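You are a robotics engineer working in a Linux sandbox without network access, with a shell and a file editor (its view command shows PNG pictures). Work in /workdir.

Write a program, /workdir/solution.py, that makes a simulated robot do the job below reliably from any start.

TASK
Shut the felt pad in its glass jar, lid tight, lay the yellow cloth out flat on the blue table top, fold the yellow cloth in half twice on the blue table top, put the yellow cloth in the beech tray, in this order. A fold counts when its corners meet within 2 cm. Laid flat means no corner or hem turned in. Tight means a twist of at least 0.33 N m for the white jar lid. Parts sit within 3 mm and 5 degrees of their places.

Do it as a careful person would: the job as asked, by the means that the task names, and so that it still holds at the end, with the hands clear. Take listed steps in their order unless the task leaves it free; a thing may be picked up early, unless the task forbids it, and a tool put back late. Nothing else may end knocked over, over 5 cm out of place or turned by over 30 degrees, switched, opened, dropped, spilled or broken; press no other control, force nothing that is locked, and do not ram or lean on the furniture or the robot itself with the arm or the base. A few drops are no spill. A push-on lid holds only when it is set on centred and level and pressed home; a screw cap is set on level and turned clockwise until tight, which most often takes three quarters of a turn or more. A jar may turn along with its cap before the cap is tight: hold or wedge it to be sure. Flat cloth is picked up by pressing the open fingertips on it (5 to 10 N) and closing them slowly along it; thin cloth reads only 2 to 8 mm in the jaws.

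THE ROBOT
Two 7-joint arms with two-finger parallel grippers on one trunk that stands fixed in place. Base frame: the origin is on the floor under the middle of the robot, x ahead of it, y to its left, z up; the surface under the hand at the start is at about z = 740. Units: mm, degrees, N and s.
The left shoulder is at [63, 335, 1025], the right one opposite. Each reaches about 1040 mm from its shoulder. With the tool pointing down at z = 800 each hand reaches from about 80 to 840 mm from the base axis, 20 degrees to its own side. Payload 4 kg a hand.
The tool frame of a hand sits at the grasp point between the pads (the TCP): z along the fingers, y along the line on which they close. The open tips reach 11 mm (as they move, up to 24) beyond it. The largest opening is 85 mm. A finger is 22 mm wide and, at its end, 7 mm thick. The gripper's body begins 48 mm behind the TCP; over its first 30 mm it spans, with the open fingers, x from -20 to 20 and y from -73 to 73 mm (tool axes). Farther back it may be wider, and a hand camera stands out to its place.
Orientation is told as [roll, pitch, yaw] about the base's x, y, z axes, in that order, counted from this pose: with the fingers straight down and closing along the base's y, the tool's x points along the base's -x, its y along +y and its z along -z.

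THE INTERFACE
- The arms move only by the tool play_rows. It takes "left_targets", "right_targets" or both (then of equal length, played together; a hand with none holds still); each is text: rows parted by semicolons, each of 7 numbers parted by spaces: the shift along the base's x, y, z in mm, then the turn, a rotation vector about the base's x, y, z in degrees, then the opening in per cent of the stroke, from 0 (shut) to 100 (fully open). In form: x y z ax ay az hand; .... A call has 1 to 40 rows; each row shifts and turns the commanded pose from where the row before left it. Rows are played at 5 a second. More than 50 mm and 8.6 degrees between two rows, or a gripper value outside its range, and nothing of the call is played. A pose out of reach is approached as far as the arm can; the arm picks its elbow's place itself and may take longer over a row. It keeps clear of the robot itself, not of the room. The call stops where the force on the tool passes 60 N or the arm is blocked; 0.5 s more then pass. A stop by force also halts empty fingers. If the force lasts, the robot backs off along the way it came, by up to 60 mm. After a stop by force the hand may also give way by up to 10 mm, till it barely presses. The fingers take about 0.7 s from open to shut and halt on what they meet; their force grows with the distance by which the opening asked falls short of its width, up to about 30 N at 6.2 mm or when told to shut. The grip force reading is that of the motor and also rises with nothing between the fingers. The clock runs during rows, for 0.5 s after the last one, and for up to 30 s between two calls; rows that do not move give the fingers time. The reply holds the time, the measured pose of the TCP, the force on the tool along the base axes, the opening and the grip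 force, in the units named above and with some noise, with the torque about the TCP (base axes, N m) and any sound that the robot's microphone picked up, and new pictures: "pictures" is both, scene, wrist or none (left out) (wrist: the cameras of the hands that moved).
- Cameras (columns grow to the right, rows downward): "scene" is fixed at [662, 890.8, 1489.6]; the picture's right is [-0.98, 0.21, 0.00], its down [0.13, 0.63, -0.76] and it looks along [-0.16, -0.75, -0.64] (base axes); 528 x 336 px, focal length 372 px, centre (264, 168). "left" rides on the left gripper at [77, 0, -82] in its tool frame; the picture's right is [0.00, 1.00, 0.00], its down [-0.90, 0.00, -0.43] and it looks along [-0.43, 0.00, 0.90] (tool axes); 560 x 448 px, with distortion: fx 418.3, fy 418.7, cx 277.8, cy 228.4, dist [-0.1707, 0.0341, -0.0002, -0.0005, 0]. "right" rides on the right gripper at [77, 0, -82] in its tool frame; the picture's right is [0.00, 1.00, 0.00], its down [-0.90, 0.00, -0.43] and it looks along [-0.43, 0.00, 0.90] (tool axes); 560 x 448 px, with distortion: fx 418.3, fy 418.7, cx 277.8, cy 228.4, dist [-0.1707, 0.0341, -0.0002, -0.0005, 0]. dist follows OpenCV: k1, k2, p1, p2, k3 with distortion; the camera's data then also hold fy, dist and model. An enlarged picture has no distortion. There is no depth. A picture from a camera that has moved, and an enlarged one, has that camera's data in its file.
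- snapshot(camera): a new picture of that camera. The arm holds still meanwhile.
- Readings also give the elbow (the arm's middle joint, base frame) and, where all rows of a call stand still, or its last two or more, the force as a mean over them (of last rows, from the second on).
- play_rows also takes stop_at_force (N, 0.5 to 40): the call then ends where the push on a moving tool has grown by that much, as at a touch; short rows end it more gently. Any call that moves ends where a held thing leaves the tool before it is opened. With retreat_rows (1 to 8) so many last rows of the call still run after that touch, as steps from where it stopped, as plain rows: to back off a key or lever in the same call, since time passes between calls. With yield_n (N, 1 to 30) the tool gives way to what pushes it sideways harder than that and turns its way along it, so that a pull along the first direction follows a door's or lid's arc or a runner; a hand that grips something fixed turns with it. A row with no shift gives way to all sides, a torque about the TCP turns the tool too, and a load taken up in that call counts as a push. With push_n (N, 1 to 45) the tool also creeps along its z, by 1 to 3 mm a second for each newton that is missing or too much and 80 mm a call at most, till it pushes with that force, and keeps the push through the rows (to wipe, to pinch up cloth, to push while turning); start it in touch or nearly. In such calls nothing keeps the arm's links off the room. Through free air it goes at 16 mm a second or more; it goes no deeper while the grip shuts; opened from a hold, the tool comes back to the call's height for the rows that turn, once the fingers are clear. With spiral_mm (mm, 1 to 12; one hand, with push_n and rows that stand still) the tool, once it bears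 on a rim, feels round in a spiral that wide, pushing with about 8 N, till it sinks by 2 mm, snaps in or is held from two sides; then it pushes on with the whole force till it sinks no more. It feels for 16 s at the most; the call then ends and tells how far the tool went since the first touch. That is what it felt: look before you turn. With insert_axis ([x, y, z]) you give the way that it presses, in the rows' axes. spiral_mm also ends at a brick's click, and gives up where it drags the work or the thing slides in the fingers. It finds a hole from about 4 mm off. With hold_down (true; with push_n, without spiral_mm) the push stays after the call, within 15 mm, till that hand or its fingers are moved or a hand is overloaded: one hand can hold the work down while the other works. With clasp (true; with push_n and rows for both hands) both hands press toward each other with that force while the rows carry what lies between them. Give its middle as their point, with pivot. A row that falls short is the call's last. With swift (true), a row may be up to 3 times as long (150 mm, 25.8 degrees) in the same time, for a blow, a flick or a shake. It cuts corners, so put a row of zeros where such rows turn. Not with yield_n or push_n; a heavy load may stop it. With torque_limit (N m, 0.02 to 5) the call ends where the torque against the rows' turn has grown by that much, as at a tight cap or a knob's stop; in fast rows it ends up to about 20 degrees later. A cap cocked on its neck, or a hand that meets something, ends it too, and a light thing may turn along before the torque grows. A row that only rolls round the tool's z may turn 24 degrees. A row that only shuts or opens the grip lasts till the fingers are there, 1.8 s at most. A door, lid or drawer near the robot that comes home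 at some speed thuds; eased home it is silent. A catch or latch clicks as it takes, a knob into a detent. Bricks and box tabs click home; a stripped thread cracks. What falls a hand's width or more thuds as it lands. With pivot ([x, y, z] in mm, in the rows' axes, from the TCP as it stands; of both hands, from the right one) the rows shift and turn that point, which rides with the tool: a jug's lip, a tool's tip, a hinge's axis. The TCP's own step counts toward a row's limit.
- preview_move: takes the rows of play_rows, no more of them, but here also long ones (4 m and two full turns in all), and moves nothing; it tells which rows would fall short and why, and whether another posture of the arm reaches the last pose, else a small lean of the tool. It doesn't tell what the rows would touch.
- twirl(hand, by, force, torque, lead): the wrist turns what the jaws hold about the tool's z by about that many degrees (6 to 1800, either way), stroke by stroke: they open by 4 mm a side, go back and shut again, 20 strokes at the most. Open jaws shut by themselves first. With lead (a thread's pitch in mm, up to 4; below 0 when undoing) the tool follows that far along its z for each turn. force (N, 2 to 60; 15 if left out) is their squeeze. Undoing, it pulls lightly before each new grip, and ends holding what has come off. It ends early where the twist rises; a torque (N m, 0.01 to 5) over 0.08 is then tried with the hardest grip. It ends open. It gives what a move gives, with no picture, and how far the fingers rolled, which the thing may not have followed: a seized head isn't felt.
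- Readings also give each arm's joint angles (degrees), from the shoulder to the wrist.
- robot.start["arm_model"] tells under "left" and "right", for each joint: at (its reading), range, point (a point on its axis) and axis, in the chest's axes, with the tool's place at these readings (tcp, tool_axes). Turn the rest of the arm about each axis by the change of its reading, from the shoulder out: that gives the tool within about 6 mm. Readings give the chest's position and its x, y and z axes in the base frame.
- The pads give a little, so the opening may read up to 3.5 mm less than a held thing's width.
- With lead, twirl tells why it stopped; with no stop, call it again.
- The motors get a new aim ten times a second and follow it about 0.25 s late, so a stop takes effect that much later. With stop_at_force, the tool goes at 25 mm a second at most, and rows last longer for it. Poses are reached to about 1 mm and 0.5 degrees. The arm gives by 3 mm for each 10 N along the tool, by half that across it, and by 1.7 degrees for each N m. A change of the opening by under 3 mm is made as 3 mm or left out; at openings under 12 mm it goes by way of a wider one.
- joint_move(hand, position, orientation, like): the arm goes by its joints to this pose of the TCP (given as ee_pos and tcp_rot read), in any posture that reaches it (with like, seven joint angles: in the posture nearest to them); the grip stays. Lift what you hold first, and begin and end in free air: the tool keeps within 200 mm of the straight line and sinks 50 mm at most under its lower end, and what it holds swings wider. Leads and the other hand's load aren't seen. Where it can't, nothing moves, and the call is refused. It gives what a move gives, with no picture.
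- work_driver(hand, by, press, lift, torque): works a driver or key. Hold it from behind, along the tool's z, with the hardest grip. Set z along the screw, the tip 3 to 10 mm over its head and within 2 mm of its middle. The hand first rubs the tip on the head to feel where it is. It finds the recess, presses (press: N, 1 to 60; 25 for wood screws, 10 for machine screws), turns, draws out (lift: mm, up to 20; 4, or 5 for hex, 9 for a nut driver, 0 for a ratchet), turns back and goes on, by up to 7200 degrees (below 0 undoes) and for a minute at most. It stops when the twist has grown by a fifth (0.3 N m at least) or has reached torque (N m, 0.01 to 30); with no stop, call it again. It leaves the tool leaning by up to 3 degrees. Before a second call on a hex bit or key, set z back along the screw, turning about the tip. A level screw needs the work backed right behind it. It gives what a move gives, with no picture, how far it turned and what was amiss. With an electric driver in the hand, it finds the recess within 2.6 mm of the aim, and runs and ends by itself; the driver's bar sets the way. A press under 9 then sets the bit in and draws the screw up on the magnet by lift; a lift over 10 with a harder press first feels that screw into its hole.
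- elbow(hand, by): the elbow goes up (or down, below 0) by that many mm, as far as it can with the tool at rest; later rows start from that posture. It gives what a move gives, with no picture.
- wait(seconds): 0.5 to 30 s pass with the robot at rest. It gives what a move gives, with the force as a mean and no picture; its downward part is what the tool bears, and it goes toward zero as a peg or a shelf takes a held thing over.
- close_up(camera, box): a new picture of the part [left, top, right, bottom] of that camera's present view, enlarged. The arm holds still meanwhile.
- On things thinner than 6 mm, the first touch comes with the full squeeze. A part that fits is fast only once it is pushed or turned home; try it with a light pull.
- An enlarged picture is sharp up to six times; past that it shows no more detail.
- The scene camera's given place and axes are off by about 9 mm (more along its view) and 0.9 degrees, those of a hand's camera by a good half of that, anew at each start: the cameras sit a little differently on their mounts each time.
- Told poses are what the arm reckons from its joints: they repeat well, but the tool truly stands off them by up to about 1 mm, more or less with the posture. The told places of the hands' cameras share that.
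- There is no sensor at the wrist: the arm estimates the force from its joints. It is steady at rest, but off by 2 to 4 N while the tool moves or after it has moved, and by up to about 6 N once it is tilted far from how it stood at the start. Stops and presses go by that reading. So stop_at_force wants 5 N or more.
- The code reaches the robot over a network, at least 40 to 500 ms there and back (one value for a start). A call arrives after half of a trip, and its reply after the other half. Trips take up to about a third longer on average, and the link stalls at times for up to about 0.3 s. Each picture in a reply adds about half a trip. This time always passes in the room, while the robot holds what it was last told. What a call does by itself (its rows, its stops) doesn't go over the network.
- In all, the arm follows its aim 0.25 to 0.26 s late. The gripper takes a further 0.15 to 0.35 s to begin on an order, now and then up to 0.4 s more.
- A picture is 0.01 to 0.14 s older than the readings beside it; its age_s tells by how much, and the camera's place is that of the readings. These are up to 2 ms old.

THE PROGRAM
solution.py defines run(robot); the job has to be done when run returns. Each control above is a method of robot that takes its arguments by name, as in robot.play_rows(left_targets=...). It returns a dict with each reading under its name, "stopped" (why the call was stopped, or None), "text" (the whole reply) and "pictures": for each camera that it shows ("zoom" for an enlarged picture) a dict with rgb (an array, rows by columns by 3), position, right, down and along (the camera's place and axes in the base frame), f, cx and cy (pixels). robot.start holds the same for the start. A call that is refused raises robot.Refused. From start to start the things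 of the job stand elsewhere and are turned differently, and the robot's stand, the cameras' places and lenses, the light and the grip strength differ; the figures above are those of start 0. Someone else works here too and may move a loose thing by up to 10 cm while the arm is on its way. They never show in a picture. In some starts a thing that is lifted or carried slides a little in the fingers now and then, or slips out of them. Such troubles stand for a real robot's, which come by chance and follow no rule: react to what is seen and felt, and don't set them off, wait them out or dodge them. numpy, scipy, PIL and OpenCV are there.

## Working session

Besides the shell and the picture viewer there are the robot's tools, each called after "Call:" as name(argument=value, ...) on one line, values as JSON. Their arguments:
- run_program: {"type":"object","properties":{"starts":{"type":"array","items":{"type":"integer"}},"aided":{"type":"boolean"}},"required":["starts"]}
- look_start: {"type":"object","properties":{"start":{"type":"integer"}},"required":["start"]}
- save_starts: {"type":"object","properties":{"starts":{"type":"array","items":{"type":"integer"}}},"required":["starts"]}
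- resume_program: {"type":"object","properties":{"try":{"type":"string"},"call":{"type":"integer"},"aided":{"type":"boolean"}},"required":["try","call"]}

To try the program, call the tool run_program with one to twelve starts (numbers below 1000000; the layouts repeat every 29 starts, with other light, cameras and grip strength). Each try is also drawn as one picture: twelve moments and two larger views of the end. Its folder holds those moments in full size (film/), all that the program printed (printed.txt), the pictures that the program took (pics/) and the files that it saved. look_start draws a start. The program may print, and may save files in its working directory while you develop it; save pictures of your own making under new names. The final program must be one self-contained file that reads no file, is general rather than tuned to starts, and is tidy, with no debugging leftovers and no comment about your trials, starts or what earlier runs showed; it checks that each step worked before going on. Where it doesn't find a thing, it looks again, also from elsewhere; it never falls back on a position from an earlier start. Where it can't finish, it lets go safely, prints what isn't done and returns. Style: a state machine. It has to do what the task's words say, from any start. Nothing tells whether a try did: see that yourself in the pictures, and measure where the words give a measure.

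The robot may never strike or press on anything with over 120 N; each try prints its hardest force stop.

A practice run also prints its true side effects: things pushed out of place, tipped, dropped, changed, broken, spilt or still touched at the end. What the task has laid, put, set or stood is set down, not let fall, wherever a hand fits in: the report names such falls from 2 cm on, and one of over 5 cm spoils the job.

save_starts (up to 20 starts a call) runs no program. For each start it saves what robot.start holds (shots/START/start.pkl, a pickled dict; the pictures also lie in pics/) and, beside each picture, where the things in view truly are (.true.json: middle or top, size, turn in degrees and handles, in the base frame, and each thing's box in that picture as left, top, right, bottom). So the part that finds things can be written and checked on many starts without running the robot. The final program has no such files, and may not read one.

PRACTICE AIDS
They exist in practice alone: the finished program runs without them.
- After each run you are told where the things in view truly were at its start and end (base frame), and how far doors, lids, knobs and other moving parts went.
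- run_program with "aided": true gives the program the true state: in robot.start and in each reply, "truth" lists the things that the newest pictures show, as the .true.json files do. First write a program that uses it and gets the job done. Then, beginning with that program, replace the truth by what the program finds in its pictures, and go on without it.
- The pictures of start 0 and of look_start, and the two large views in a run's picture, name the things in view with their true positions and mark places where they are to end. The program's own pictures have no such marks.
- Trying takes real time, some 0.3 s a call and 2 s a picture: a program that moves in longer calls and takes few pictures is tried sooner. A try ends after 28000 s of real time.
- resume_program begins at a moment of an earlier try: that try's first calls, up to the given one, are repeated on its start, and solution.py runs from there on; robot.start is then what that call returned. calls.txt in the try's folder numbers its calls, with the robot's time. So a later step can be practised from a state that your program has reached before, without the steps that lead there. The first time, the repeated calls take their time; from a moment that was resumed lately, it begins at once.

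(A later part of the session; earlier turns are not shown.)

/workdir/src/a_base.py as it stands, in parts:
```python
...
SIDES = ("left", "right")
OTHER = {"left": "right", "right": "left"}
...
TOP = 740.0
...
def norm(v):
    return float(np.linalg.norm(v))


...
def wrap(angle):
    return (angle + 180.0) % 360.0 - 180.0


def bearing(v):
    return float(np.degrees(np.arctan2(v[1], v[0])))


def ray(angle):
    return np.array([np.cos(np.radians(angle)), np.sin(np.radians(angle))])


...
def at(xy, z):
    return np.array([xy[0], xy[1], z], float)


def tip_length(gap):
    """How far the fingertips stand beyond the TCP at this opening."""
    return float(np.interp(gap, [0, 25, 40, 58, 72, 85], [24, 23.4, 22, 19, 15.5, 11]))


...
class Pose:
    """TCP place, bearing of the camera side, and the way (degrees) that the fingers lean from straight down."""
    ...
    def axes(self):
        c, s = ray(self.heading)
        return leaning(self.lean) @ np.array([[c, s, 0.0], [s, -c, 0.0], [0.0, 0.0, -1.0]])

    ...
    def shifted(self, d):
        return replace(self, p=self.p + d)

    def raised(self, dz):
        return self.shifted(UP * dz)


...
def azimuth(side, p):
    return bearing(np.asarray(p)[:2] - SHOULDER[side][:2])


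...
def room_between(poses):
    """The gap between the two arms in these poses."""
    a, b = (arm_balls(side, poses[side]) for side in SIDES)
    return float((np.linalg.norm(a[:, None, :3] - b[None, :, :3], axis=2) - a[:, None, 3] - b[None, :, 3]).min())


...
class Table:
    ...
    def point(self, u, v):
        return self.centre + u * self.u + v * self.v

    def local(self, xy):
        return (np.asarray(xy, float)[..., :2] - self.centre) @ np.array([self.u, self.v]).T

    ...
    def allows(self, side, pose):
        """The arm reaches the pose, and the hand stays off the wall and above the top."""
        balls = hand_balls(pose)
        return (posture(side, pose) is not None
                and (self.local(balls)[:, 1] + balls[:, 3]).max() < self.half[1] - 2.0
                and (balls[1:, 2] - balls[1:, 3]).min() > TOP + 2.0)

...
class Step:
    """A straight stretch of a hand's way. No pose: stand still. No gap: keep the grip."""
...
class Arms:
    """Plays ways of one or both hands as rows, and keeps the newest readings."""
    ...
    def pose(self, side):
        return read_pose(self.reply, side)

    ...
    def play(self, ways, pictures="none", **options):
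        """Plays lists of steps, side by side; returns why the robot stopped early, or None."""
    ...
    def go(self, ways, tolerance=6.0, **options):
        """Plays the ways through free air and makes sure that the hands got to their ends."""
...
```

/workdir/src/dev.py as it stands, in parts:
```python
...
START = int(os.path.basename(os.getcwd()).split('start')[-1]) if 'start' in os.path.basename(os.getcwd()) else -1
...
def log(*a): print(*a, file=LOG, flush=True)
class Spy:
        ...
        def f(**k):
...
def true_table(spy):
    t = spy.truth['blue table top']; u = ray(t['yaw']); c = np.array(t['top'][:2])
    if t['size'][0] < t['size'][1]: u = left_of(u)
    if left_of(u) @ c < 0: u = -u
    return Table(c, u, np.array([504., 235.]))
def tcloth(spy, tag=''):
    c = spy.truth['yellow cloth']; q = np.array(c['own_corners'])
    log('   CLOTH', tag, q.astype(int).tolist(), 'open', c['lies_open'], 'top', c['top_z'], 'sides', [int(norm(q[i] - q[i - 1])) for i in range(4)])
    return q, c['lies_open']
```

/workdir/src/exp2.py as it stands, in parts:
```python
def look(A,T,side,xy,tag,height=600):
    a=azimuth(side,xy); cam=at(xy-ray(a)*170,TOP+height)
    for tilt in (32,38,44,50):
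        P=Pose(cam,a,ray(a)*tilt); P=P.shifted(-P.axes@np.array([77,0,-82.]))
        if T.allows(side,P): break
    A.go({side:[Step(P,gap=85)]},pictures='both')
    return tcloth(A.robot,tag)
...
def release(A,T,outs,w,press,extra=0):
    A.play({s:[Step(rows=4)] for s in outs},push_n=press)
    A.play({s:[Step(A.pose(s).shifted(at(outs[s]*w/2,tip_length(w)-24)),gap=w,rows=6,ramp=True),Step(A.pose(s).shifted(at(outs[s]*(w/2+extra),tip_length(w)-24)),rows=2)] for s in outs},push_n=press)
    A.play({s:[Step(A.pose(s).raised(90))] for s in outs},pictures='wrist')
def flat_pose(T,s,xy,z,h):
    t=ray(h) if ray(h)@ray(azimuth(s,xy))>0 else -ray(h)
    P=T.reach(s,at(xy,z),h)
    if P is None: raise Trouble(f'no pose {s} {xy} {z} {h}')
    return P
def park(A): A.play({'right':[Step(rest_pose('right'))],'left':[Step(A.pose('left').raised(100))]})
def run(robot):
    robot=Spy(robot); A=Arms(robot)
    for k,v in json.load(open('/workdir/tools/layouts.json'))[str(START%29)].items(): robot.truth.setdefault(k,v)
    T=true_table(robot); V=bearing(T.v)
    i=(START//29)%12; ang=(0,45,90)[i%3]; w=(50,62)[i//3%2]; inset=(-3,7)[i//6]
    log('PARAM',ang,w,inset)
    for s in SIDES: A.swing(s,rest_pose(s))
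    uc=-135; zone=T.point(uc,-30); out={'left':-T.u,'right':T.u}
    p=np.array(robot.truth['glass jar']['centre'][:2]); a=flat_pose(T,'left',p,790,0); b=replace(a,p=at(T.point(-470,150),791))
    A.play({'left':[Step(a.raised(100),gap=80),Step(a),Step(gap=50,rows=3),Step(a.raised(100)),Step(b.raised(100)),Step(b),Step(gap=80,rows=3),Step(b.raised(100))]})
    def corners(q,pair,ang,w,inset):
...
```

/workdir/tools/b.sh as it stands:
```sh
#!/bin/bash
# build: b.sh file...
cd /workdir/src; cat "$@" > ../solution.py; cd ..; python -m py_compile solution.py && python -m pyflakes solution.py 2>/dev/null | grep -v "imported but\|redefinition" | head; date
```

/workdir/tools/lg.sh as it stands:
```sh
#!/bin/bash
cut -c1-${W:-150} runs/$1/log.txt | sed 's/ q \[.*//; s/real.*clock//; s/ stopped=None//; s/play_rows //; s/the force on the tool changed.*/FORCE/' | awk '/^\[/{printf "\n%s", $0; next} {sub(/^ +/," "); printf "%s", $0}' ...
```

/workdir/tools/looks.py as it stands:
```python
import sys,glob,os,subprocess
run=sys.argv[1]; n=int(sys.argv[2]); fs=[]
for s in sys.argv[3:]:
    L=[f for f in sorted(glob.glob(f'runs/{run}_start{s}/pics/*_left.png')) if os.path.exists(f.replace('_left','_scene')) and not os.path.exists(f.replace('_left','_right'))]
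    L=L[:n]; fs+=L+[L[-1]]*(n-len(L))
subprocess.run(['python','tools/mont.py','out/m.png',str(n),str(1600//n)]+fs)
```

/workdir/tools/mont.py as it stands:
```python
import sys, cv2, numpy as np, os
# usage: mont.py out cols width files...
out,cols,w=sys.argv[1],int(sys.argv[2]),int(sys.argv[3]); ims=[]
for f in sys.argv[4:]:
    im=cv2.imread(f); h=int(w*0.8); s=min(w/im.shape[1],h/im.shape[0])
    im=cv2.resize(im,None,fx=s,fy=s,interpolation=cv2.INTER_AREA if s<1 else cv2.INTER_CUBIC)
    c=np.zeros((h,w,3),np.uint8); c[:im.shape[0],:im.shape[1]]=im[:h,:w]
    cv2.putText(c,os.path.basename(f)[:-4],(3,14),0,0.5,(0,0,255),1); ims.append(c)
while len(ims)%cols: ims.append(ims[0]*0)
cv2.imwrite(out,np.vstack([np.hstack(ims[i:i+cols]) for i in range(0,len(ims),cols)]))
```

Call:
run_program(starts=[7,36,65,94,123,152,181,210,239,268,297,326], aided=true)

```text
start 7: the program ran to its end; ended at 171 s after 48 calls; force stops 0; side effects: none; picture: runs/015_start7/film.png
truly, at the start (base frame, mm): glass jar middle [381.0, 299.0, 770.0], turned 128.0 degrees; felt pad middle [298.0, 364.0, 752.0], turned 154.0 degrees; white jar lid middle [493.0, 299.0, 747.0], turned -155.0 degrees; yellow cloth middle [469.0, 27.0, 766.0], its own corners [[457.0, 13.0, 741.0], [423.0, -101.0, 741.0], [555.0, -61.0, 741.0], [531.0, 160.0, 741.0]], 27% lying open; blue table top top [500.0, -40.0, 740.0], turned 90.0 degrees; cloth tray top [421.0, -255.0, 746.0], turned -93.0 degrees; beech tray middle [421.0, -255.0, 757.0], turned -93.0 degrees
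truly, at the end (base frame, mm): glass jar middle [652.0, 430.0, 770.0], turned 128.0 degrees; felt pad middle [298.0, 364.0, 752.0], turned 154.0 degrees; white jar lid middle [494.0, 300.0, 747.0], turned -154.0 degrees; yellow cloth middle [401.0, 89.0, 743.0], its own corners [[333.0, -86.0, 742.0], [297.0, -65.0, 741.0], [299.0, 264.0, 745.0], [358.0, 282.0, 743.0]], 53% lying open; blue table top top [500.0, -40.0, 740.0], turned 90.0 degrees; cloth tray top [421.0, -255.0, 746.0], turned -93.0 degrees; beech tray middle [421.0, -255.0, 757.0], turned -93.0 degrees

start 36: the program crashed; ended at 71 s after 22 calls; force stops 0; side effects: none; picture: runs/015_start36/film.png
truly, at the start (base frame, mm): glass jar middle [381.0, 299.0, 770.0], turned 128.0 degrees; felt pad middle [298.0, 364.0, 752.0], turned 154.0 degrees; white jar lid middle [493.0, 299.0, 747.0], turned -155.0 degrees; yellow cloth middle [469.0, 27.0, 766.0], its own corners [[457.0, 13.0, 741.0], [423.0, -101.0, 741.0], [555.0, -61.0, 741.0], [531.0, 160.0, 741.0]], 27% lying open; blue table top top [500.0, -40.0, 740.0], turned 90.0 degrees; cloth tray top [421.0, -255.0, 746.0], turned -93.0 degrees; beech tray middle [421.0, -255.0, 757.0], turned -93.0 degrees
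truly, at the end (base frame, mm): glass jar middle [650.0, 431.0, 770.0], turned 128.0 degrees; felt pad middle [298.0, 364.0, 752.0], turned 154.0 degrees; white jar lid middle [493.0, 299.0, 747.0], turned -155.0 degrees; yellow cloth middle [680.0, 249.0, 760.0], its own corners [[625.0, 197.0, 741.0], [670.0, 270.0, 743.0], [622.0, 107.0, 741.0], [747.0, 291.0, 757.0]], 19% lying open; blue table top top [500.0, -40.0, 740.0], turned 90.0 degrees; cloth tray top [421.0, -255.0, 746.0], turned -93.0 degrees; beech tray middle [421.0, -255.0, 757.0], turned -93.0 degrees
Traceback (most recent call last):
  File "solution.py", line 422, in run
    if not pinch(A,T,sp,w):
           ~~~~~^^^^^^^^^^
  File "solution.py", line 365, in pinch
    A.go({s:[Step(P[s].raised(90),gap=w),Step(P[s].raised(15))] for s in P})
                  ^^^^^^^^^^^
AttributeError: 'NoneType' object has no attribute 'raised'

start 65: the program ran to its end; ended at 169 s after 47 calls; force stops 0; side effects: none; picture: runs/015_start65/film.png
truly, at the start (base frame, mm): glass jar middle [381.0, 299.0, 770.0], turned 128.0 degrees; felt pad middle [298.0, 364.0, 752.0], turned 154.0 degrees; white jar lid middle [493.0, 299.0, 747.0], turned -155.0 degrees; yellow cloth middle [469.0, 27.0, 766.0], its own corners [[457.0, 13.0, 741.0], [423.0, -101.0, 741.0], [555.0, -61.0, 741.0], [531.0, 160.0, 741.0]], 27% lying open; blue table top top [500.0, -40.0, 740.0], turned 90.0 degrees; cloth tray top [421.0, -255.0, 746.0], turned -93.0 degrees; beech tray middle [421.0, -255.0, 757.0], turned -93.0 degrees
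truly, at the end (base frame, mm): glass jar middle [652.0, 429.0, 770.0], turned 128.0 degrees; felt pad middle [298.0, 364.0, 752.0], turned 154.0 degrees; white jar lid middle [493.0, 301.0, 747.0], turned -156.0 degrees; yellow cloth middle [378.0, 84.0, 744.0], its own corners [[300.0, -115.0, 741.0], [324.0, -72.0, 742.0], [331.0, 279.0, 741.0], [279.0, 259.0, 750.0]], 53% lying open; blue table top top [500.0, -40.0, 740.0], turned 90.0 degrees; cloth tray top [422.0, -261.0, 746.0], turned -92.0 degrees; beech tray middle [422.0, -261.0, 757.0], turned -92.0 degrees

start 94: the program ran to its end; ended at 213 s after 69 calls; force stops 0; side effects: none; picture: runs/015_start94/film.png
truly, at the start (base frame, mm): glass jar middle [381.0, 299.0, 770.0], turned 128.0 degrees; felt pad middle [298.0, 364.0, 752.0], turned 154.0 degrees; white jar lid middle [493.0, 299.0, 747.0], turned -155.0 degrees; yellow cloth middle [469.0, 27.0, 766.0], its own corners [[457.0, 13.0, 741.0], [423.0, -101.0, 741.0], [555.0, -61.0, 741.0], [531.0, 160.0, 741.0]], 27% lying open; blue table top top [500.0, -40.0, 740.0], turned 90.0 degrees; cloth tray top [421.0, -255.0, 746.0], turned -93.0 degrees; beech tray middle [421.0, -255.0, 757.0], turned -93.0 degrees
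truly, at the end (base frame, mm): glass jar middle [651.0, 431.0, 770.0], turned 129.0 degrees; felt pad middle [298.0, 364.0, 752.0], turned 154.0 degrees; yellow cloth middle [461.0, 55.0, 746.0], its own corners [[629.0, -81.0, 752.0], [337.0, -1.0, 741.0], [293.0, 195.0, 741.0], [638.0, 213.0, 742.0]], 78% lying open; cloth tray top [425.0, -216.0, 746.0], turned -87.0 degrees; beech tray middle [425.0, -216.0, 757.0], turned -87.0 degrees; short maple divider middle [215.0, 642.0, 769.0], turned -90.0 degrees

start 123: the program crashed; ended at 84 s after 24 calls; force stops 0; side effects: cloth tray is still touched; picture: runs/015_start123/film.png
truly, at the start (base frame, mm): glass jar middle [381.0, 299.0, 770.0], turned 128.0 degrees; felt pad middle [298.0, 364.0, 752.0], turned 154.0 degrees; white jar lid middle [493.0, 299.0, 747.0], turned -155.0 degrees; yellow cloth middle [469.0, 27.0, 766.0], its own corners [[457.0, 13.0, 741.0], [423.0, -101.0, 741.0], [555.0, -61.0, 741.0], [531.0, 160.0, 741.0]], 27% lying open; blue table top top [500.0, -40.0, 740.0], turned 90.0 degrees; cloth tray top [421.0, -255.0, 746.0], turned -93.0 degrees; beech tray middle [421.0, -255.0, 757.0], turned -93.0 degrees
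truly, at the end (base frame, mm): glass jar middle [650.0, 430.0, 770.0], turned 128.0 degrees; felt pad middle [298.0, 364.0, 752.0], turned 154.0 degrees; white jar lid middle [493.0, 299.0, 747.0], turned -155.0 degrees; yellow cloth middle [418.0, 90.0, 743.0], its own corners [[517.0, -113.0, 741.0], [294.0, -79.0, 741.0], [277.0, 281.0, 756.0], [621.0, 234.0, 743.0]], 83% lying open; blue table top top [500.0, -40.0, 740.0], turned 90.0 degrees; cloth tray top [415.0, -242.0, 746.0], turned -88.0 degrees; beech tray middle [415.0, -242.0, 757.0], turned -88.0 degrees
Traceback (most recent call last):
  File "solution.py", line 422, in run
    if not pinch(A,T,sp,w):
           ~~~~~^^^^^^^^^^
  File "solution.py", line 365, in pinch
    A.go({s:[Step(P[s].raised(90),gap=w),Step(P[s].raised(15))] for s in P})
    ~~~~^^^^^^^^^^^^^^^^^^^^^^^^^^^^^^^^^^^^^^^^^^^^^^^^^^^^^^^^^^^^^^^^^^^^
  File "solution.py", line 278, in go
    raise Trouble(stopped or "a hand fell short of its aim")
<run_path>.Trouble: a hand fell short of its aim

start 152: the program ran to its end; ended at 238 s after 73 calls; force stops 0; side effects: none; picture: runs/015_start152/film.png
truly, at the start (base frame, mm): glass jar middle [381.0, 299.0, 770.0], turned 128.0 degrees; felt pad middle [298.0, 364.0, 752.0], turned 154.0 degrees; white jar lid middle [493.0, 299.0, 747.0], turned -155.0 degrees; yellow cloth middle [469.0, 27.0, 766.0], its own corners [[457.0, 13.0, 741.0], [423.0, -101.0, 741.0], [555.0, -61.0, 741.0], [531.0, 160.0, 741.0]], 27% lying open; blue table top top [500.0, -40.0, 740.0], turned 90.0 degrees; cloth tray top [421.0, -255.0, 746.0], turned -93.0 degrees; beech tray middle [421.0, -255.0, 757.0], turned -93.0 degrees
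truly, at the end (base frame, mm): glass jar middle [650.0, 429.0, 770.0], turned 128.0 degrees; felt pad middle [298.0, 364.0, 752.0], turned 154.0 degrees; white jar lid middle [532.0, 316.0, 747.0], turned -95.0 degrees; yellow cloth middle [474.0, 129.0, 743.0], its own corners [[643.0, -49.0, 741.0], [324.0, -40.0, 741.0], [312.0, 226.0, 741.0], [645.0, 211.0, 743.0]], 80% lying open; cloth tray top [421.0, -255.0, 746.0], turned -93.0 degrees; beech tray middle [421.0, -255.0, 757.0], turned -93.0 degrees

start 181: the program crashed; ended at 73 s after 24 calls; force stops 0; side effects: cloth tray is still touched; picture: runs/015_start181/film.png
truly, at the start (base frame, mm): glass jar middle [381.0, 299.0, 770.0], turned 128.0 degrees; felt pad middle [298.0, 364.0, 752.0], turned 154.0 degrees; white jar lid middle [493.0, 299.0, 747.0], turned -155.0 degrees; yellow cloth middle [469.0, 27.0, 766.0], its own corners [[457.0, 13.0, 741.0], [423.0, -101.0, 741.0], [555.0, -61.0, 741.0], [531.0, 160.0, 741.0]], 27% lying open; blue table top top [500.0, -40.0, 740.0], turned 90.0 degrees; cloth tray top [421.0, -255.0, 746.0], turned -93.0 degrees; beech tray middle [421.0, -255.0, 757.0], turned -93.0 degrees
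truly, at the end (base frame, mm): glass jar middle [382.0, 295.0, 770.0], turned 128.0 degrees; felt pad middle [298.0, 364.0, 752.0], turned 154.0 degrees; white jar lid middle [493.0, 299.0, 747.0], turned -155.0 degrees; yellow cloth middle [389.0, 64.0, 746.0], its own corners [[447.0, -130.0, 741.0], [300.0, -88.0, 747.0], [280.0, 183.0, 748.0], [592.0, 192.0, 743.0]], 65% lying open; blue table top top [500.0, -40.0, 740.0], turned 90.0 degrees; cloth tray top [421.0, -255.0, 746.0], turned -93.0 degrees; beech tray middle [421.0, -255.0, 757.0], turned -93.0 degrees
Traceback (most recent call last):
  File "solution.py", line 422, in run
    if not pinch(A,T,sp,w):
           ~~~~~^^^^^^^^^^
  File "solution.py", line 365, in pinch
    A.go({s:[Step(P[s].raised(90),gap=w),Step(P[s].raised(15))] for s in P})
    ~~~~^^^^^^^^^^^^^^^^^^^^^^^^^^^^^^^^^^^^^^^^^^^^^^^^^^^^^^^^^^^^^^^^^^^^
  File "solution.py", line 278, in go
    raise Trouble(stopped or "a hand fell short of its aim")
<run_path>.Trouble: a hand fell short of its aim

start 210: the program ran to its end; ended at 240 s after 74 calls; force stops 0; side effects: none; picture: runs/015_start210/film.png
truly, at the start (base frame, mm): glass jar middle [381.0, 299.0, 770.0], turned 128.0 degrees; felt pad middle [298.0, 364.0, 752.0], turned 154.0 degrees; white jar lid middle [493.0, 299.0, 747.0], turned -155.0 degrees; yellow cloth middle [469.0, 27.0, 766.0], its own corners [[457.0, 13.0, 741.0], [423.0, -101.0, 741.0], [555.0, -61.0, 741.0], [531.0, 160.0, 741.0]], 27% lying open; blue table top top [500.0, -40.0, 740.0], turned 90.0 degrees; cloth tray top [421.0, -255.0, 746.0], turned -93.0 degrees; beech tray middle [421.0, -255.0, 757.0], turned -93.0 degrees
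truly, at the end (base frame, mm): glass jar middle [651.0, 430.0, 770.0], turned 129.0 degrees; felt pad middle [298.0, 364.0, 752.0], turned 154.0 degrees; white jar lid middle [493.0, 299.0, 747.0], turned -155.0 degrees; yellow cloth middle [553.0, 124.0, 745.0], its own corners [[691.0, -79.0, 741.0], [349.0, -9.0, 742.0], [465.0, 194.0, 741.0], [701.0, 259.0, 769.0]], 74% lying open; blue table top top [500.0, -40.0, 740.0], turned 90.0 degrees; cloth tray top [421.0, -255.0, 746.0], turned -93.0 degrees; beech tray middle [421.0, -255.0, 757.0], turned -93.0 degrees

start 239: the program ran to its end; ended at 160 s after 47 calls; force stops 0; side effects: none; picture: runs/015_start239/film.png
truly, at the start (base frame, mm): glass jar middle [381.0, 299.0, 770.0], turned 128.0 degrees; felt pad middle [298.0, 364.0, 752.0], turned 154.0 degrees; white jar lid middle [493.0, 299.0, 747.0], turned -155.0 degrees; yellow cloth middle [469.0, 27.0, 766.0], its own corners [[457.0, 13.0, 741.0], [423.0, -101.0, 741.0], [555.0, -61.0, 741.0], [531.0, 160.0, 741.0]], 27% lying open; blue table top top [500.0, -40.0, 740.0], turned 90.0 degrees; cloth tray top [421.0, -255.0, 746.0], turned -93.0 degrees; beech tray middle [421.0, -255.0, 757.0], turned -93.0 degrees
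truly, at the end (base frame, mm): glass jar middle [651.0, 430.0, 770.0], turned 128.0 degrees; felt pad middle [298.0, 364.0, 752.0], turned 154.0 degrees; white jar lid middle [494.0, 299.0, 747.0], turned -155.0 degrees; yellow cloth middle [373.0, 95.0, 743.0], its own corners [[278.0, -87.0, 741.0], [289.0, -85.0, 743.0], [292.0, 275.0, 743.0], [289.0, 283.0, 741.0]], 52% lying open; blue table top top [500.0, -40.0, 740.0], turned 90.0 degrees; cloth tray top [421.0, -257.0, 746.0], turned -93.0 degrees; beech tray middle [421.0, -257.0, 757.0], turned -93.0 degrees

start 268: the program crashed; ended at 132 s after 37 calls; force stops 0; side effects: cloth tray is still touched; picture: runs/015_start268/film.png
truly, at the start (base frame, mm): glass jar middle [381.0, 299.0, 770.0], turned 128.0 degrees; felt pad middle [298.0, 364.0, 752.0], turned 154.0 degrees; white jar lid middle [493.0, 299.0, 747.0], turned -155.0 degrees; yellow cloth middle [469.0, 27.0, 766.0], its own corners [[457.0, 13.0, 741.0], [423.0, -101.0, 741.0], [555.0, -61.0, 741.0], [531.0, 160.0, 741.0]], 27% lying open; blue table top top [500.0, -40.0, 740.0], turned 90.0 degrees; cloth tray top [421.0, -255.0, 746.0], turned -93.0 degrees; beech tray middle [421.0, -255.0, 757.0], turned -93.0 degrees
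truly, at the end (base frame, mm): glass jar middle [652.0, 430.0, 770.0], turned 128.0 degrees; felt pad middle [298.0, 364.0, 752.0], turned 154.0 degrees; white jar lid middle [493.0, 299.0, 747.0], turned -155.0 degrees; yellow cloth middle [545.0, 76.0, 742.0], its own corners [[744.0, -54.0, 741.0], [412.0, -100.0, 741.0], [343.0, 225.0, 750.0], [668.0, 234.0, 741.0]], 93% lying open; blue table top top [500.0, -40.0, 740.0], turned 90.0 degrees; cloth tray top [419.0, -230.0, 746.0], turned -92.0 degrees; beech tray middle [419.0, -230.0, 757.0], turned -92.0 degrees
Traceback (most recent call last):
  File "solution.py", line 422, in run
    if not pinch(A,T,sp,w):
           ~~~~~^^^^^^^^^^
  File "solution.py", line 365, in pinch
    A.go({s:[Step(P[s].raised(90),gap=w),Step(P[s].raised(15))] for s in P})
    ~~~~^^^^^^^^^^^^^^^^^^^^^^^^^^^^^^^^^^^^^^^^^^^^^^^^^^^^^^^^^^^^^^^^^^^^
  File "solution.py", line 278, in go
    raise Trouble(stopped or "a hand fell short of its aim")
<run_path>.Trouble: a hand fell short of its aim

start 297: the program ran to its end; ended at 165 s after 47 calls; force stops 0; side effects: none; picture: runs/015_start297/film.png
truly, at the start (base frame, mm): glass jar middle [381.0, 299.0, 770.0], turned 128.0 degrees; felt pad middle [298.0, 364.0, 752.0], turned 154.0 degrees; white jar lid middle [493.0, 299.0, 747.0], turned -155.0 degrees; yellow cloth middle [469.0, 27.0, 766.0], its own corners [[457.0, 13.0, 741.0], [423.0, -101.0, 741.0], [555.0, -61.0, 741.0], [531.0, 160.0, 741.0]], 27% lying open; blue table top top [500.0, -40.0, 740.0], turned 90.0 degrees; cloth tray top [421.0, -255.0, 746.0], turned -93.0 degrees; beech tray middle [421.0, -255.0, 757.0], turned -93.0 degrees
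truly, at the end (base frame, mm): glass jar middle [651.0, 430.0, 770.0], turned 128.0 degrees; felt pad middle [298.0, 364.0, 752.0], turned 154.0 degrees; white jar lid middle [491.0, 302.0, 747.0], turned -158.0 degrees; yellow cloth middle [390.0, 92.0, 744.0], its own corners [[336.0, -110.0, 741.0], [308.0, -81.0, 741.0], [339.0, 237.0, 742.0], [296.0, 265.0, 741.0]], 50% lying open; blue table top top [500.0, -40.0, 740.0], turned 90.0 degrees; cloth tray top [424.0, -266.0, 746.0], turned -91.0 degrees; beech tray middle [424.0, -266.0, 757.0], turned -91.0 degrees

start 326: the program crashed; ended at 40 s after 9 calls; force stops 0; side effects: none; picture: runs/015_start326/film.png
truly, at the start (base frame, mm): glass jar middle [381.0, 299.0, 770.0], turned 128.0 degrees; felt pad middle [298.0, 364.0, 752.0], turned 154.0 degrees; white jar lid middle [493.0, 299.0, 747.0], turned -155.0 degrees; yellow cloth middle [469.0, 27.0, 766.0], its own corners [[457.0, 13.0, 741.0], [423.0, -101.0, 741.0], [555.0, -61.0, 741.0], [531.0, 160.0, 741.0]], 27% lying open; blue table top top [500.0, -40.0, 740.0], turned 90.0 degrees; cloth tray top [421.0, -255.0, 746.0], turned -93.0 degrees; beech tray middle [421.0, -255.0, 757.0], turned -93.0 degrees
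truly, at the end (base frame, mm): felt pad middle [298.0, 364.0, 752.0], turned 154.0 degrees; white jar lid middle [493.0, 299.0, 747.0], turned -155.0 degrees; yellow cloth middle [471.0, 27.0, 764.0], its own corners [[457.0, 13.0, 741.0], [421.0, -102.0, 741.0], [550.0, -58.0, 741.0], [531.0, 160.0, 741.0]], 27% lying open; blue table top top [500.0, -40.0, 740.0], turned 90.0 degrees; cloth tray top [421.0, -255.0, 746.0], turned -93.0 degrees; beech tray middle [421.0, -255.0, 757.0], turned -93.0 degrees
Traceback (most recent call last):
  File "solution.py", line 412, in run
    p=A.pose(s); A.go({s:[Step(p.raised(40)),Step(T.reach(s,p.p+at(-T.u*110,60),p.heading))]},pictures='scene'); q,_=tcloth(robot)
                 ~~~~^^^^^^^^^^^^^^^^^^^^^^^^^^^^^^^^^^^^^^^^^^^^^^^^^^^^^^^^^^^^^^^^^^^^^^^^^^^^^^^^^^^^^^^^^^
  File "solution.py", line 278, in go
    raise Trouble(stopped or "a hand fell short of its aim")
<run_path>.Trouble: stopped in row 4 (left hand): the held thing left the tool; the commanded pose is now the measured one
```

```bash
cd /workdir; for s in 7 36 65 94 123 152 181 210 239 268 297 326; do echo "== $s $(grep PARAM runs/015_start$s/log.txt) : $(grep -h 'CLOTH look\|CLOTH fold1\|FAILED\|^sep\|held thing\|out of reach\|pinch<run.*wrist' runs/015_start$s/log.txt | sed 's/.*open \([0-9.]*\) top.*/[\1]/; s/.*held thing.*/LOST/; s/.*out of reach.*(row [0-9]*: \([a-z0-9 ,]*\).*/<\1>/; s/sep \([0-9]*\).*/s\1/; s/.*gap \([0-9.\/]*\) |r.*gap \([0-9.\/]*\)$/(\1 \2)/; s/.*gap \([0-9.\/]*\)$/(\1)/' | tr '\n' ' ')"; done; for s in 7 65 239 297; do grep -h "^L \|CLOTH" runs/015_start$s/log.txt | tail -5; done;  python tools/looks.py 015 6 7 65 239 297 94 152 210
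```

```text
== 7 PARAM 0 50 -3 : [0.27] (4.0/4) (7.6/13) s283 [0.73] (2.4/29 2.4/29) s294 [0.97] (2.4/28 6.0/12) [0.53] 
== 36 PARAM 45 50 -3 : [0.27] (2.0/29) (2.0/30) s314 LOST [0.19] 
== 65 PARAM 90 50 -3 : [0.27] (2.4/8) (2.0/40) s300 [0.95] (4.4/8 2.4/16) s367 [1.0] (4.8/6 2.8/9) [0.53] 
== 94 PARAM 0 62 -3 : [0.27] (2.1/26) (6.9/4) s280 [0.65] (2.4/25 2.7/5) s249 [0.92] (0.0/21 37.2/10) FAILED PINCH [0.87] (6.3/7 3.6/6) s225 [0.85] (2.7/7 3.9/6) s217 
== 123 PARAM 45 62 -3 : [0.27] (3.2/4) (7.5/18) s296 [0.84] 
== 152 PARAM 90 62 -3 : [0.27] (1.6/40) (4.4/6) s280 [0.81] (3.9/5 2.9/40) s208 [0.74] (3.9/12 2.3/17) s262 [0.8] (6.8/33 7.3/35) s219 [0.8] (4.7/24 2.9/16) s262 
== 181 PARAM 0 50 7 : LOST [0.27] (4.1/5) (4.1/27) s280 [0.65] 
== 210 PARAM 45 50 7 : [0.27] (0.0/27) (3.3/4) (4.4/6) s278 [0.83] (3.3/34 3.7/4) s216 [0.85] (1.9/33 2.2/34) s191 [0.71] (1.9/34 2.2/34) s270 [0.74] (0.0/28 3.0/34) FAILED PINCH 
== 239 PARAM 90 50 7 : [0.27] (1.9/30) (5.2/6) s279 [0.7] (2.4/30 4.3/3) s364 [0.99] (2.4/30 3.1/4) [0.52] 
== 268 PARAM 0 62 7 : [0.27] (1.6/38) (4.0/9) s225 [0.76] (2.4/38 4.8/10) s266 [0.95] 
== 297 PARAM 45 62 7 : [0.27] (3.5/4) (3.8/9) s316 LOST [0.92] (2.8/7 2.4/26) s282 [1.0] (2.4/26 2.8/4) [0.5] 
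== 326 PARAM 90 62 7 : LOST [0.27] (5.3/4) LOST 
   CLOTH look2 [[700, -71, 741], [357, -85, 741], [350, 283, 741], [682, 277, 741]] open 0.97 top 758.0 sides [348, 343, 368, 332]
L 326.71623166546414 10.803503785215515 sep0 287.44008071248516
   CLOTH flipped [[348, -90, 743], [616, -50, 762], [612, 239, 760], [359, 280, 749]] open 0.83 top 780.0 sides [370, 271, 289, 256]
   CLOTH folded, held [[333, -86, 744], [301, -49, 746], [297, 239, 745], [358, 282, 742]] open 0.52 top 766.0 sides [368, 48, 288, 74]
   CLOTH fold1 [[333, -86, 742], [297, -65, 741], [299, 264, 745], [358, 282, 743]] open 0.53 top 759.0 sides [368, 41, 329, 61]
   CLOTH look2 [[675, -93, 741], [331, -93, 741], [324, 277, 748], [668, 283, 741]] open 1.0 top 756.0 sides [376, 344, 370, 344]
L 302.50105867440413 41.46702697742519 sep0 349.5082974694592
   CLOTH flipped [[306, -117, 742], [589, -88, 744], [597, 280, 761], [280, 260, 750]] open 0.89 top 777.0 sides [377, 284, 368, 317]
   CLOTH folded, held [[305, -117, 741], [339, -74, 741], [337, 279, 745], [279, 260, 749]] open 0.52 top 767.0 sides [377, 54, 353, 61]
   CLOTH fold1 [[300, -115, 741], [324, -72, 742], [331, 279, 741], [279, 259, 750]] open 0.53 top 765.0 sides [374, 49, 351, 56]
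   CLOTH look2 [[687, -93, 741], [342, -93, 741], [341, 279, 741], [690, 282, 741]] open 0.99 top 759.0 sides [375, 345, 372, 349]
L 296.3547473898164 50.64845432826318 sep0 353.8040842048039
   CLOTH flipped [[295, -89, 741], [581, -89, 746], [577, 282, 749], [297, 286, 741]] open 0.86 top 777.0 sides [375, 286, 371, 280]
   CLOTH folded, held [[290, -90, 741], [331, -88, 742], [332, 277, 743], [296, 284, 741]] open 0.51 top 770.0 sides [374, 41, 365, 36]
   CLOTH fold1 [[278, -87, 741], [289, -85, 743], [292, 275, 743], [289, 283, 741]] open 0.52 top 764.0 sides [370, 11, 360, 8]
   CLOTH look2 [[690, -94, 741], [343, -105, 746], [329, 265, 745], [682, 282, 746]] open 1.0 top 752.0 sides [376, 347, 370, 353]
L 302.8104450057109 47.46886587466697 sep0 275.20038154043317
   CLOTH flipped [[338, -110, 741], [591, -49, 749], [579, 239, 754], [304, 265, 741]] open 0.8 top 784.0 sides [376, 260, 288, 276]
   CLOTH folded, held [[337, -109, 741], [333, -53, 742], [344, 234, 741], [299, 264, 741]] open 0.47 top 769.0 sides [374, 56, 287, 54]
   CLOTH fold1 [[336, -110, 741], [308, -81, 741], [339, 237, 742], [296, 265, 741]] open 0.5 top 762.0 sides [377, 40, 319, 51]
```

View /workdir/out/m.png

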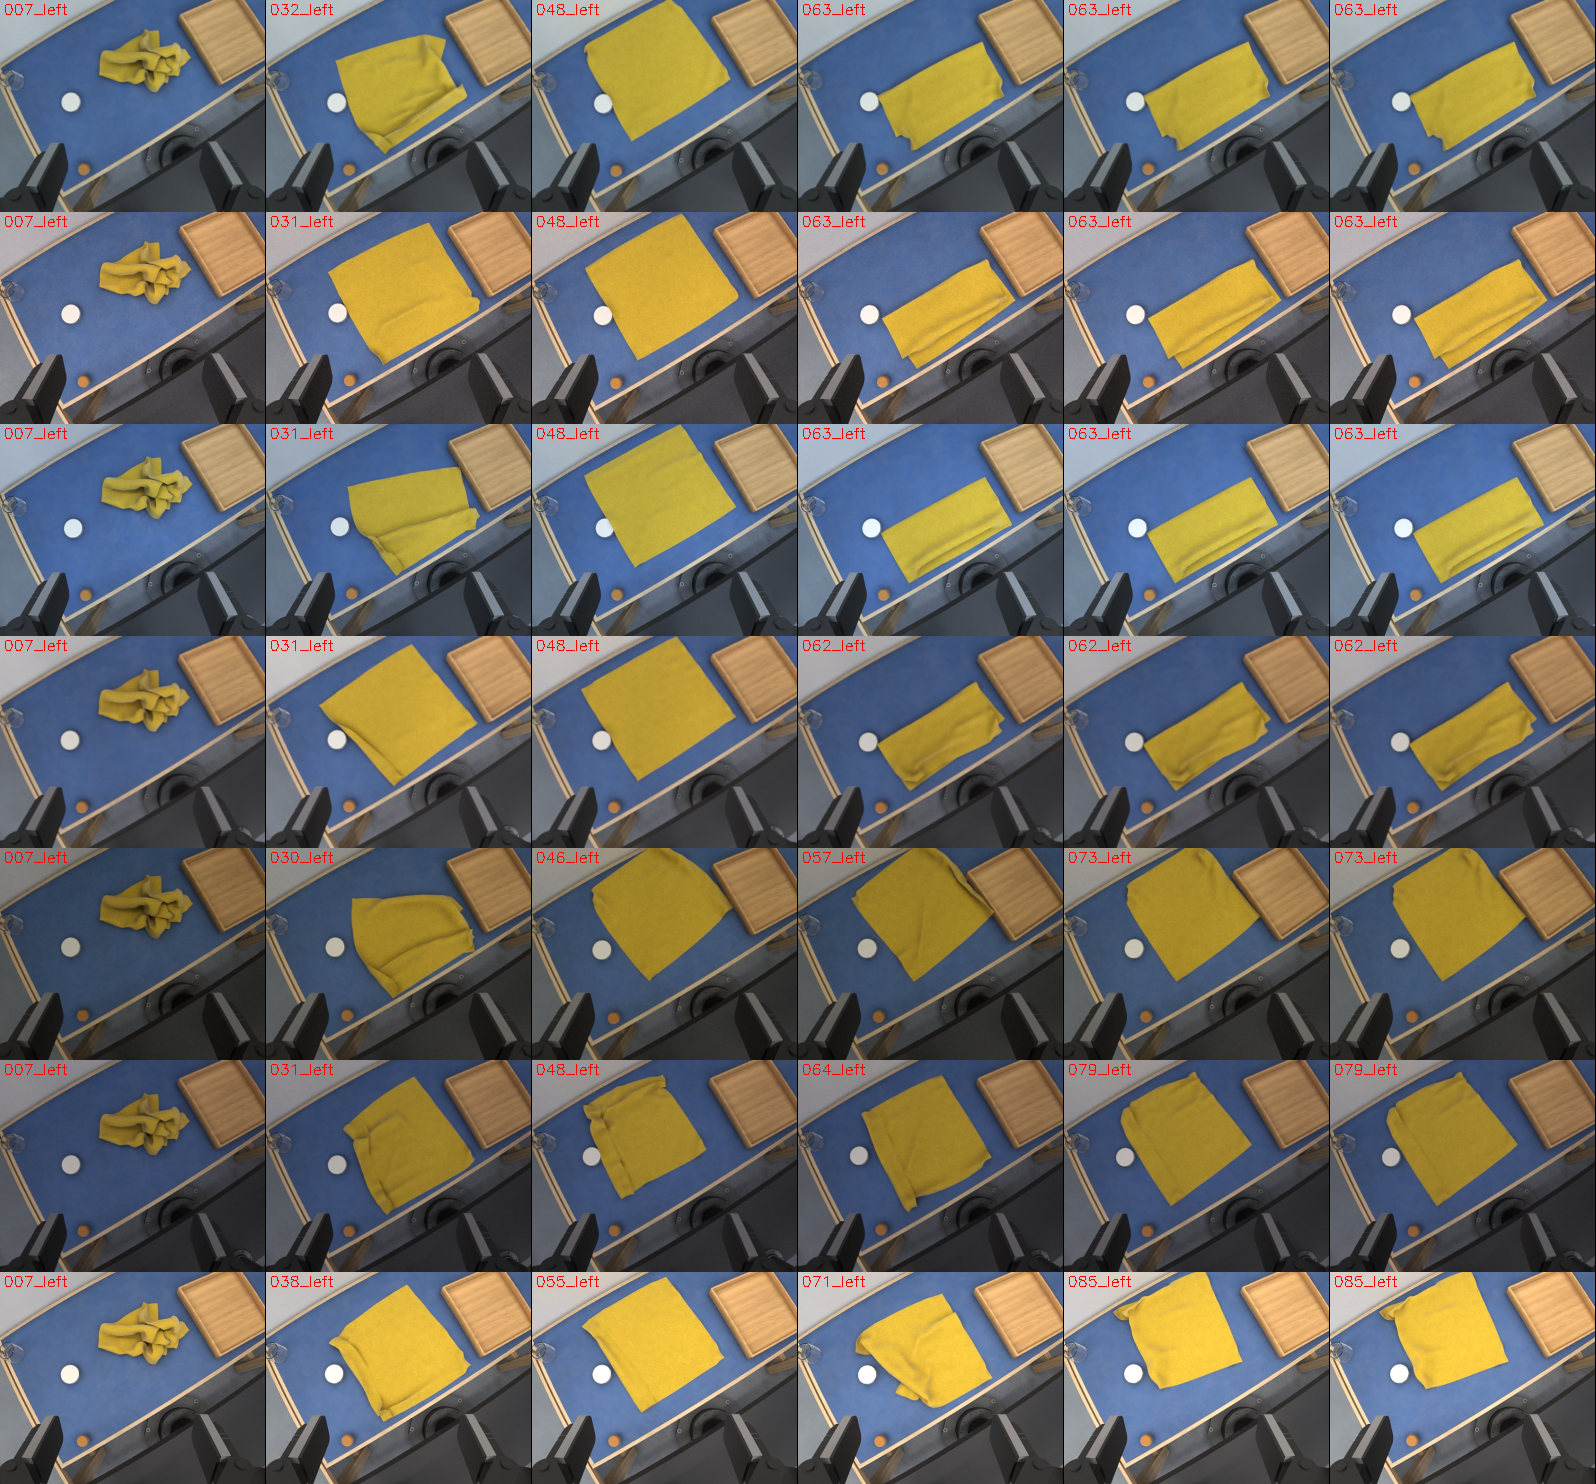

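```bash
cd /workdir; cat >> src/dev.py <<'EOF'
def guarded(f):
    def run(robot):
        try: f(Spy(robot))
        except Exception: log(traceback.format_exc()); print('EXC')
    return run
EOF
python - <<'EOF'
s=open('src/exp2.py').read()
open('src/explib.py','w').write(s[:s.index('def run(robot)')])
EOF
cat > src/exp3.py <<'EOF'
def options(T,side,xy,close,w):
    out=[]
    for h in (bearing(close)+90,bearing(close)-90):
        for t in range(-40,41,10):
            P=Pose(at(xy,0),wrap(h),ray(h)*t); P=replace(P,p=at(xy,TOP+1+11*np.sin(np.radians(abs(t))))-P.axes[:,2]*tip_length(w))
            if T.allows(side,P): out.append((abs(t)+abs(wrap(h-azimuth(side,xy)))*0.02,P))
    return out
def pinch2(A,T,P,dirs,w,push=7):
    A.go({s:[Step(P[s].raised(90),gap=w),Step(P[s].raised(15))] for s in P})
    A.play({s:[Step(P[s].raised(4),speed=60)] for s in P},stop_at_force=8)
    A.play({s:[Step(rows=3)] for s in P},push_n=push)
    A.play({s:[Step(A.pose(s).shifted(at(dirs[s]*(w-14)/2,tip_length(14)-tip_length(w))),gap=14,rows=6,ramp=True),Step(gap=0,rows=2)] for s in P},push_n=push,pictures='wrist')
@guarded
def run(robot):
    A=Arms(robot)
    for k,v in json.load(open('/workdir/tools/layouts.json'))[str(START%29)].items(): robot.truth.setdefault(k,v)
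    T=true_table(robot); w=50; uc=-150; out={'left':-T.u,'right':T.u}; zone=T.point(uc,-100)
    near=np.array([292.,-85+32]); far=np.array([450.,-88+32]); d=np.array([0,1.])
    best=None
    for sn in SIDES:
        for c1,P1 in options(T,sn,near,d,w):
            for c2,P2 in options(T,OTHER[sn],far,d,w):
                P={sn:P1,OTHER[sn]:P2}; r=room_between(P)
                if r>15 and (best is None or c1+c2<best[0]): best=(c1+c2,P,r)
    log(best); P=best[1]
    A.go({s:[Step(P[s].raised(200))] for s in ['right']})
    pinch2(A,T,P,{s:d for s in SIDES},w)
    P={s:A.pose(s) for s in SIDES}; ed=P['right'].p[:2]-P['left'].p[:2]; turn=wrap(bearing(T.u)-bearing(ed)); sep=norm(ed)
    H={s:P[s].heading+turn for s in SIDES}; body=ray(bearing(d)+turn); sg=np.sign(body@T.v); log('turn',turn,'body',body,sep)
    def carry(*pts): return {s:[Step(flat_pose(T,s,T.point(uc,v)+out[s]*sep/2,z,H[s]),speed=sp) for v,z,sp in pts] for s in SIDES}
    A.play({s:[Step(A.pose(s).raised(60)),Step(A.pose(s).raised(250))] for s in SIDES},pictures='scene')
    mid=(P['left'].p[:2]+P['right'].p[:2])/2; way={s:[] for s in SIDES}
    for a in (.33,.66,1):
        for s,k in(('left',-1),('right',1)): way[s].append(Step(flat_pose(T,s,mid+(T.point(uc,-100)-mid)*a+k*sep/2*ray(bearing(ed)+turn*a),1015+130*a,P[s].heading+turn*a)))
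    A.play(way,pictures='scene')
    e0=57; L=372-e0
    if sg>0:
        A.play(carry((-250,1150,200),(-250,960,200),(-80,800,200),(-195+L,785,150)),pictures='scene'); q,_=tcloth(robot,'flipped'); v0=np.sort(T.local(q)[:,1])[:2].mean()
    else:
        A.play(carry((170,1130,200),(-160,790,150)),pictures='scene'); q,_=tcloth(robot,'flipped'); v0=np.sort(T.local(q)[:,1])[2:].mean()
    A.play(carry((v0+sg*L*.6,890,150),(v0+sg*L*.4,890,150),(v0+sg*(e0+25),795,150),(v0+sg*e0,773,60)),pictures='both'); tcloth(robot,'folded, held')
    release(A,T,{s:-body for s in SIDES},w,4); park(A); q,_=look(A,T,'left',zone,'fold2')
EOF
tools/b.sh a_base.py dev.py explib.py exp3.py
```

```text
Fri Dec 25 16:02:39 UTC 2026
```

Call:
resume_program(try="015_start239", call=47, aided=true)

```text
start 239: the program ran to its end; ended at 180 s after 6 calls; force stops 0; side effects: buff cloth is still touched; picture: runs/016_start239/film.png
truly, at the start (base frame, mm): glass jar middle [381.0, 299.0, 770.0], turned 128.0 degrees; felt pad middle [298.0, 364.0, 752.0], turned 154.0 degrees; white jar lid middle [493.0, 299.0, 747.0], turned -155.0 degrees; yellow cloth middle [469.0, 27.0, 766.0], its own corners [[457.0, 13.0, 741.0], [423.0, -101.0, 741.0], [555.0, -61.0, 741.0], [531.0, 160.0, 741.0]], 27% lying open; blue table top top [500.0, -40.0, 740.0], turned 90.0 degrees; cloth tray top [421.0, -255.0, 746.0], turned -93.0 degrees; beech tray middle [421.0, -255.0, 757.0], turned -93.0 degrees
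truly, at the end (base frame, mm): glass jar middle [651.0, 430.0, 770.0], turned 128.0 degrees; yellow cloth middle [368.0, 3.0, 864.0], its own corners [[282.0, -50.0, 988.0], [293.0, -49.0, 987.0], [278.0, 84.0, 743.0], [277.0, 88.0, 741.0]], 22% lying open; blue table top top [500.0, -40.0, 740.0], turned 90.0 degrees; cloth tray top [421.0, -257.0, 746.0], turned -93.0 degrees; beech tray middle [421.0, -257.0, 757.0], turned -93.0 degrees
EXC
```

```bash
cd /workdir; cut -c1-260 runs/016_start239/log.txt; python tools/mont.py out/m.png 4 400 runs/016_start239/pics/*.png
```

```text
(3.1267668127726704, {'left': Pose(p=array([292. , -53. , 761.3]), heading=-180.0, lean=array([-0.,  0.])), 'right': Pose(p=array([450. , -56. , 761.3]), heading=0.0, lean=array([0., 0.]))}, 34.05485969764375)
[1] 163.1s 10r run<run  |r [449.7 -54.8 960.8] h0 l[0 0] F[-1.5 -0.4 -0.9] Mz0.02 gap 85.2/0
[2] 168.3s 23r pinch2<run  |l [291.8 -53.7 775.8] h180 l[0 0] F[ 0.9 -1.6  1.3] Mz0.02 gap 50.4/0 |r [449.4 -59.  776.1] h-0 l[0 0] F[-0.7 -0.8 -0.9] Mz0.08 gap 50.4/0
[3] 169.4s 1r pinch2<run {'stop_at_force': 8} |l [292.  -51.6 765.5] h-180 l[0 0] F[ 0.  -2.2  0.9] Mz0.14 gap 50.4/0 |r [450.5 -54.9 765.7] h0 l[0 0] F[-0.6  0.8 -0.4] Mz0.1 gap 50.4/0
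[4] 170.6s 3r pinch2<run {'push_n': 7} |l [292.6 -52.6 762.5] h180 l[0 0] F[-1.5  0.8  7.7] Mz0.03 gap 50.9/1 |r [450.5 -55.  763.1] h0 l[0 0] F[-1.7  0.8  7.9] Mz0.07 gap 51.1/2
[5] 177.6s 8r pinch2<run {'pictures': 'wrist', 'push_n': 7} |l [293.4 -35.4 765.8] h-180 l[0 0] F[-0.4 -2.3  7.5] Mz0.05 gap 3.1/30 |r [450.8 -37.8 766.6] h0 l[1 0] F[-1.  -0.8  6.9] Mz0.07 gap 2.9/6
turn -89.12643446285637 body [1. 0.] 157.4182962682547
[6] 179.8s 7r run<run {'pictures': 'scene'} |l [ 293.1  -34.5 1012.2] h180 l[0 0] F[-0.4 -1.2  0.6] Mz0.04 gap 3.1/30 |r [ 450.5  -38.2 1013. ] h0 l[0 0] F[-1.6  0.  -2.1] Mz-0.02 gap 2.4/6
Traceback (most recent call last):
  File "solution.py", line 343, in run
    try: f(Spy(robot))
         ~^^^^^^^^^^^^
  File "solution.py", line 418, in run
    for s,k in(('left',-1),('right',1)): way[s].append(Step(flat_pose(T,s,mid+(T.point(uc,-100)-mid)*a+k*sep/2*ray(bearing(ed)+turn*a),1015+130*a,P[s].heading+turn*a)))
                                                            ~~~~~~~~~^^^^^^^^^^^^^^^^^^^^^^^^^^^^^^^^^^^^^^^^^^^^^^^^^^^^^^^^^^^^^^^^^^^^^^^^^^^^^^^^^^^^^^^^^^^^^^^^^
  File "solution.py", line 382, in flat_pose
    if P is None: raise Trouble(f'no pose {s} {xy} {z} {h}')
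                  ^^^^^^^^^^^^^^^^^^^^^^^^^^^^^^^^^^^^^^^^^^
<run_path>.Trouble: no pose left [313.3  51.5] 1057.9 -209.31172337274262
```

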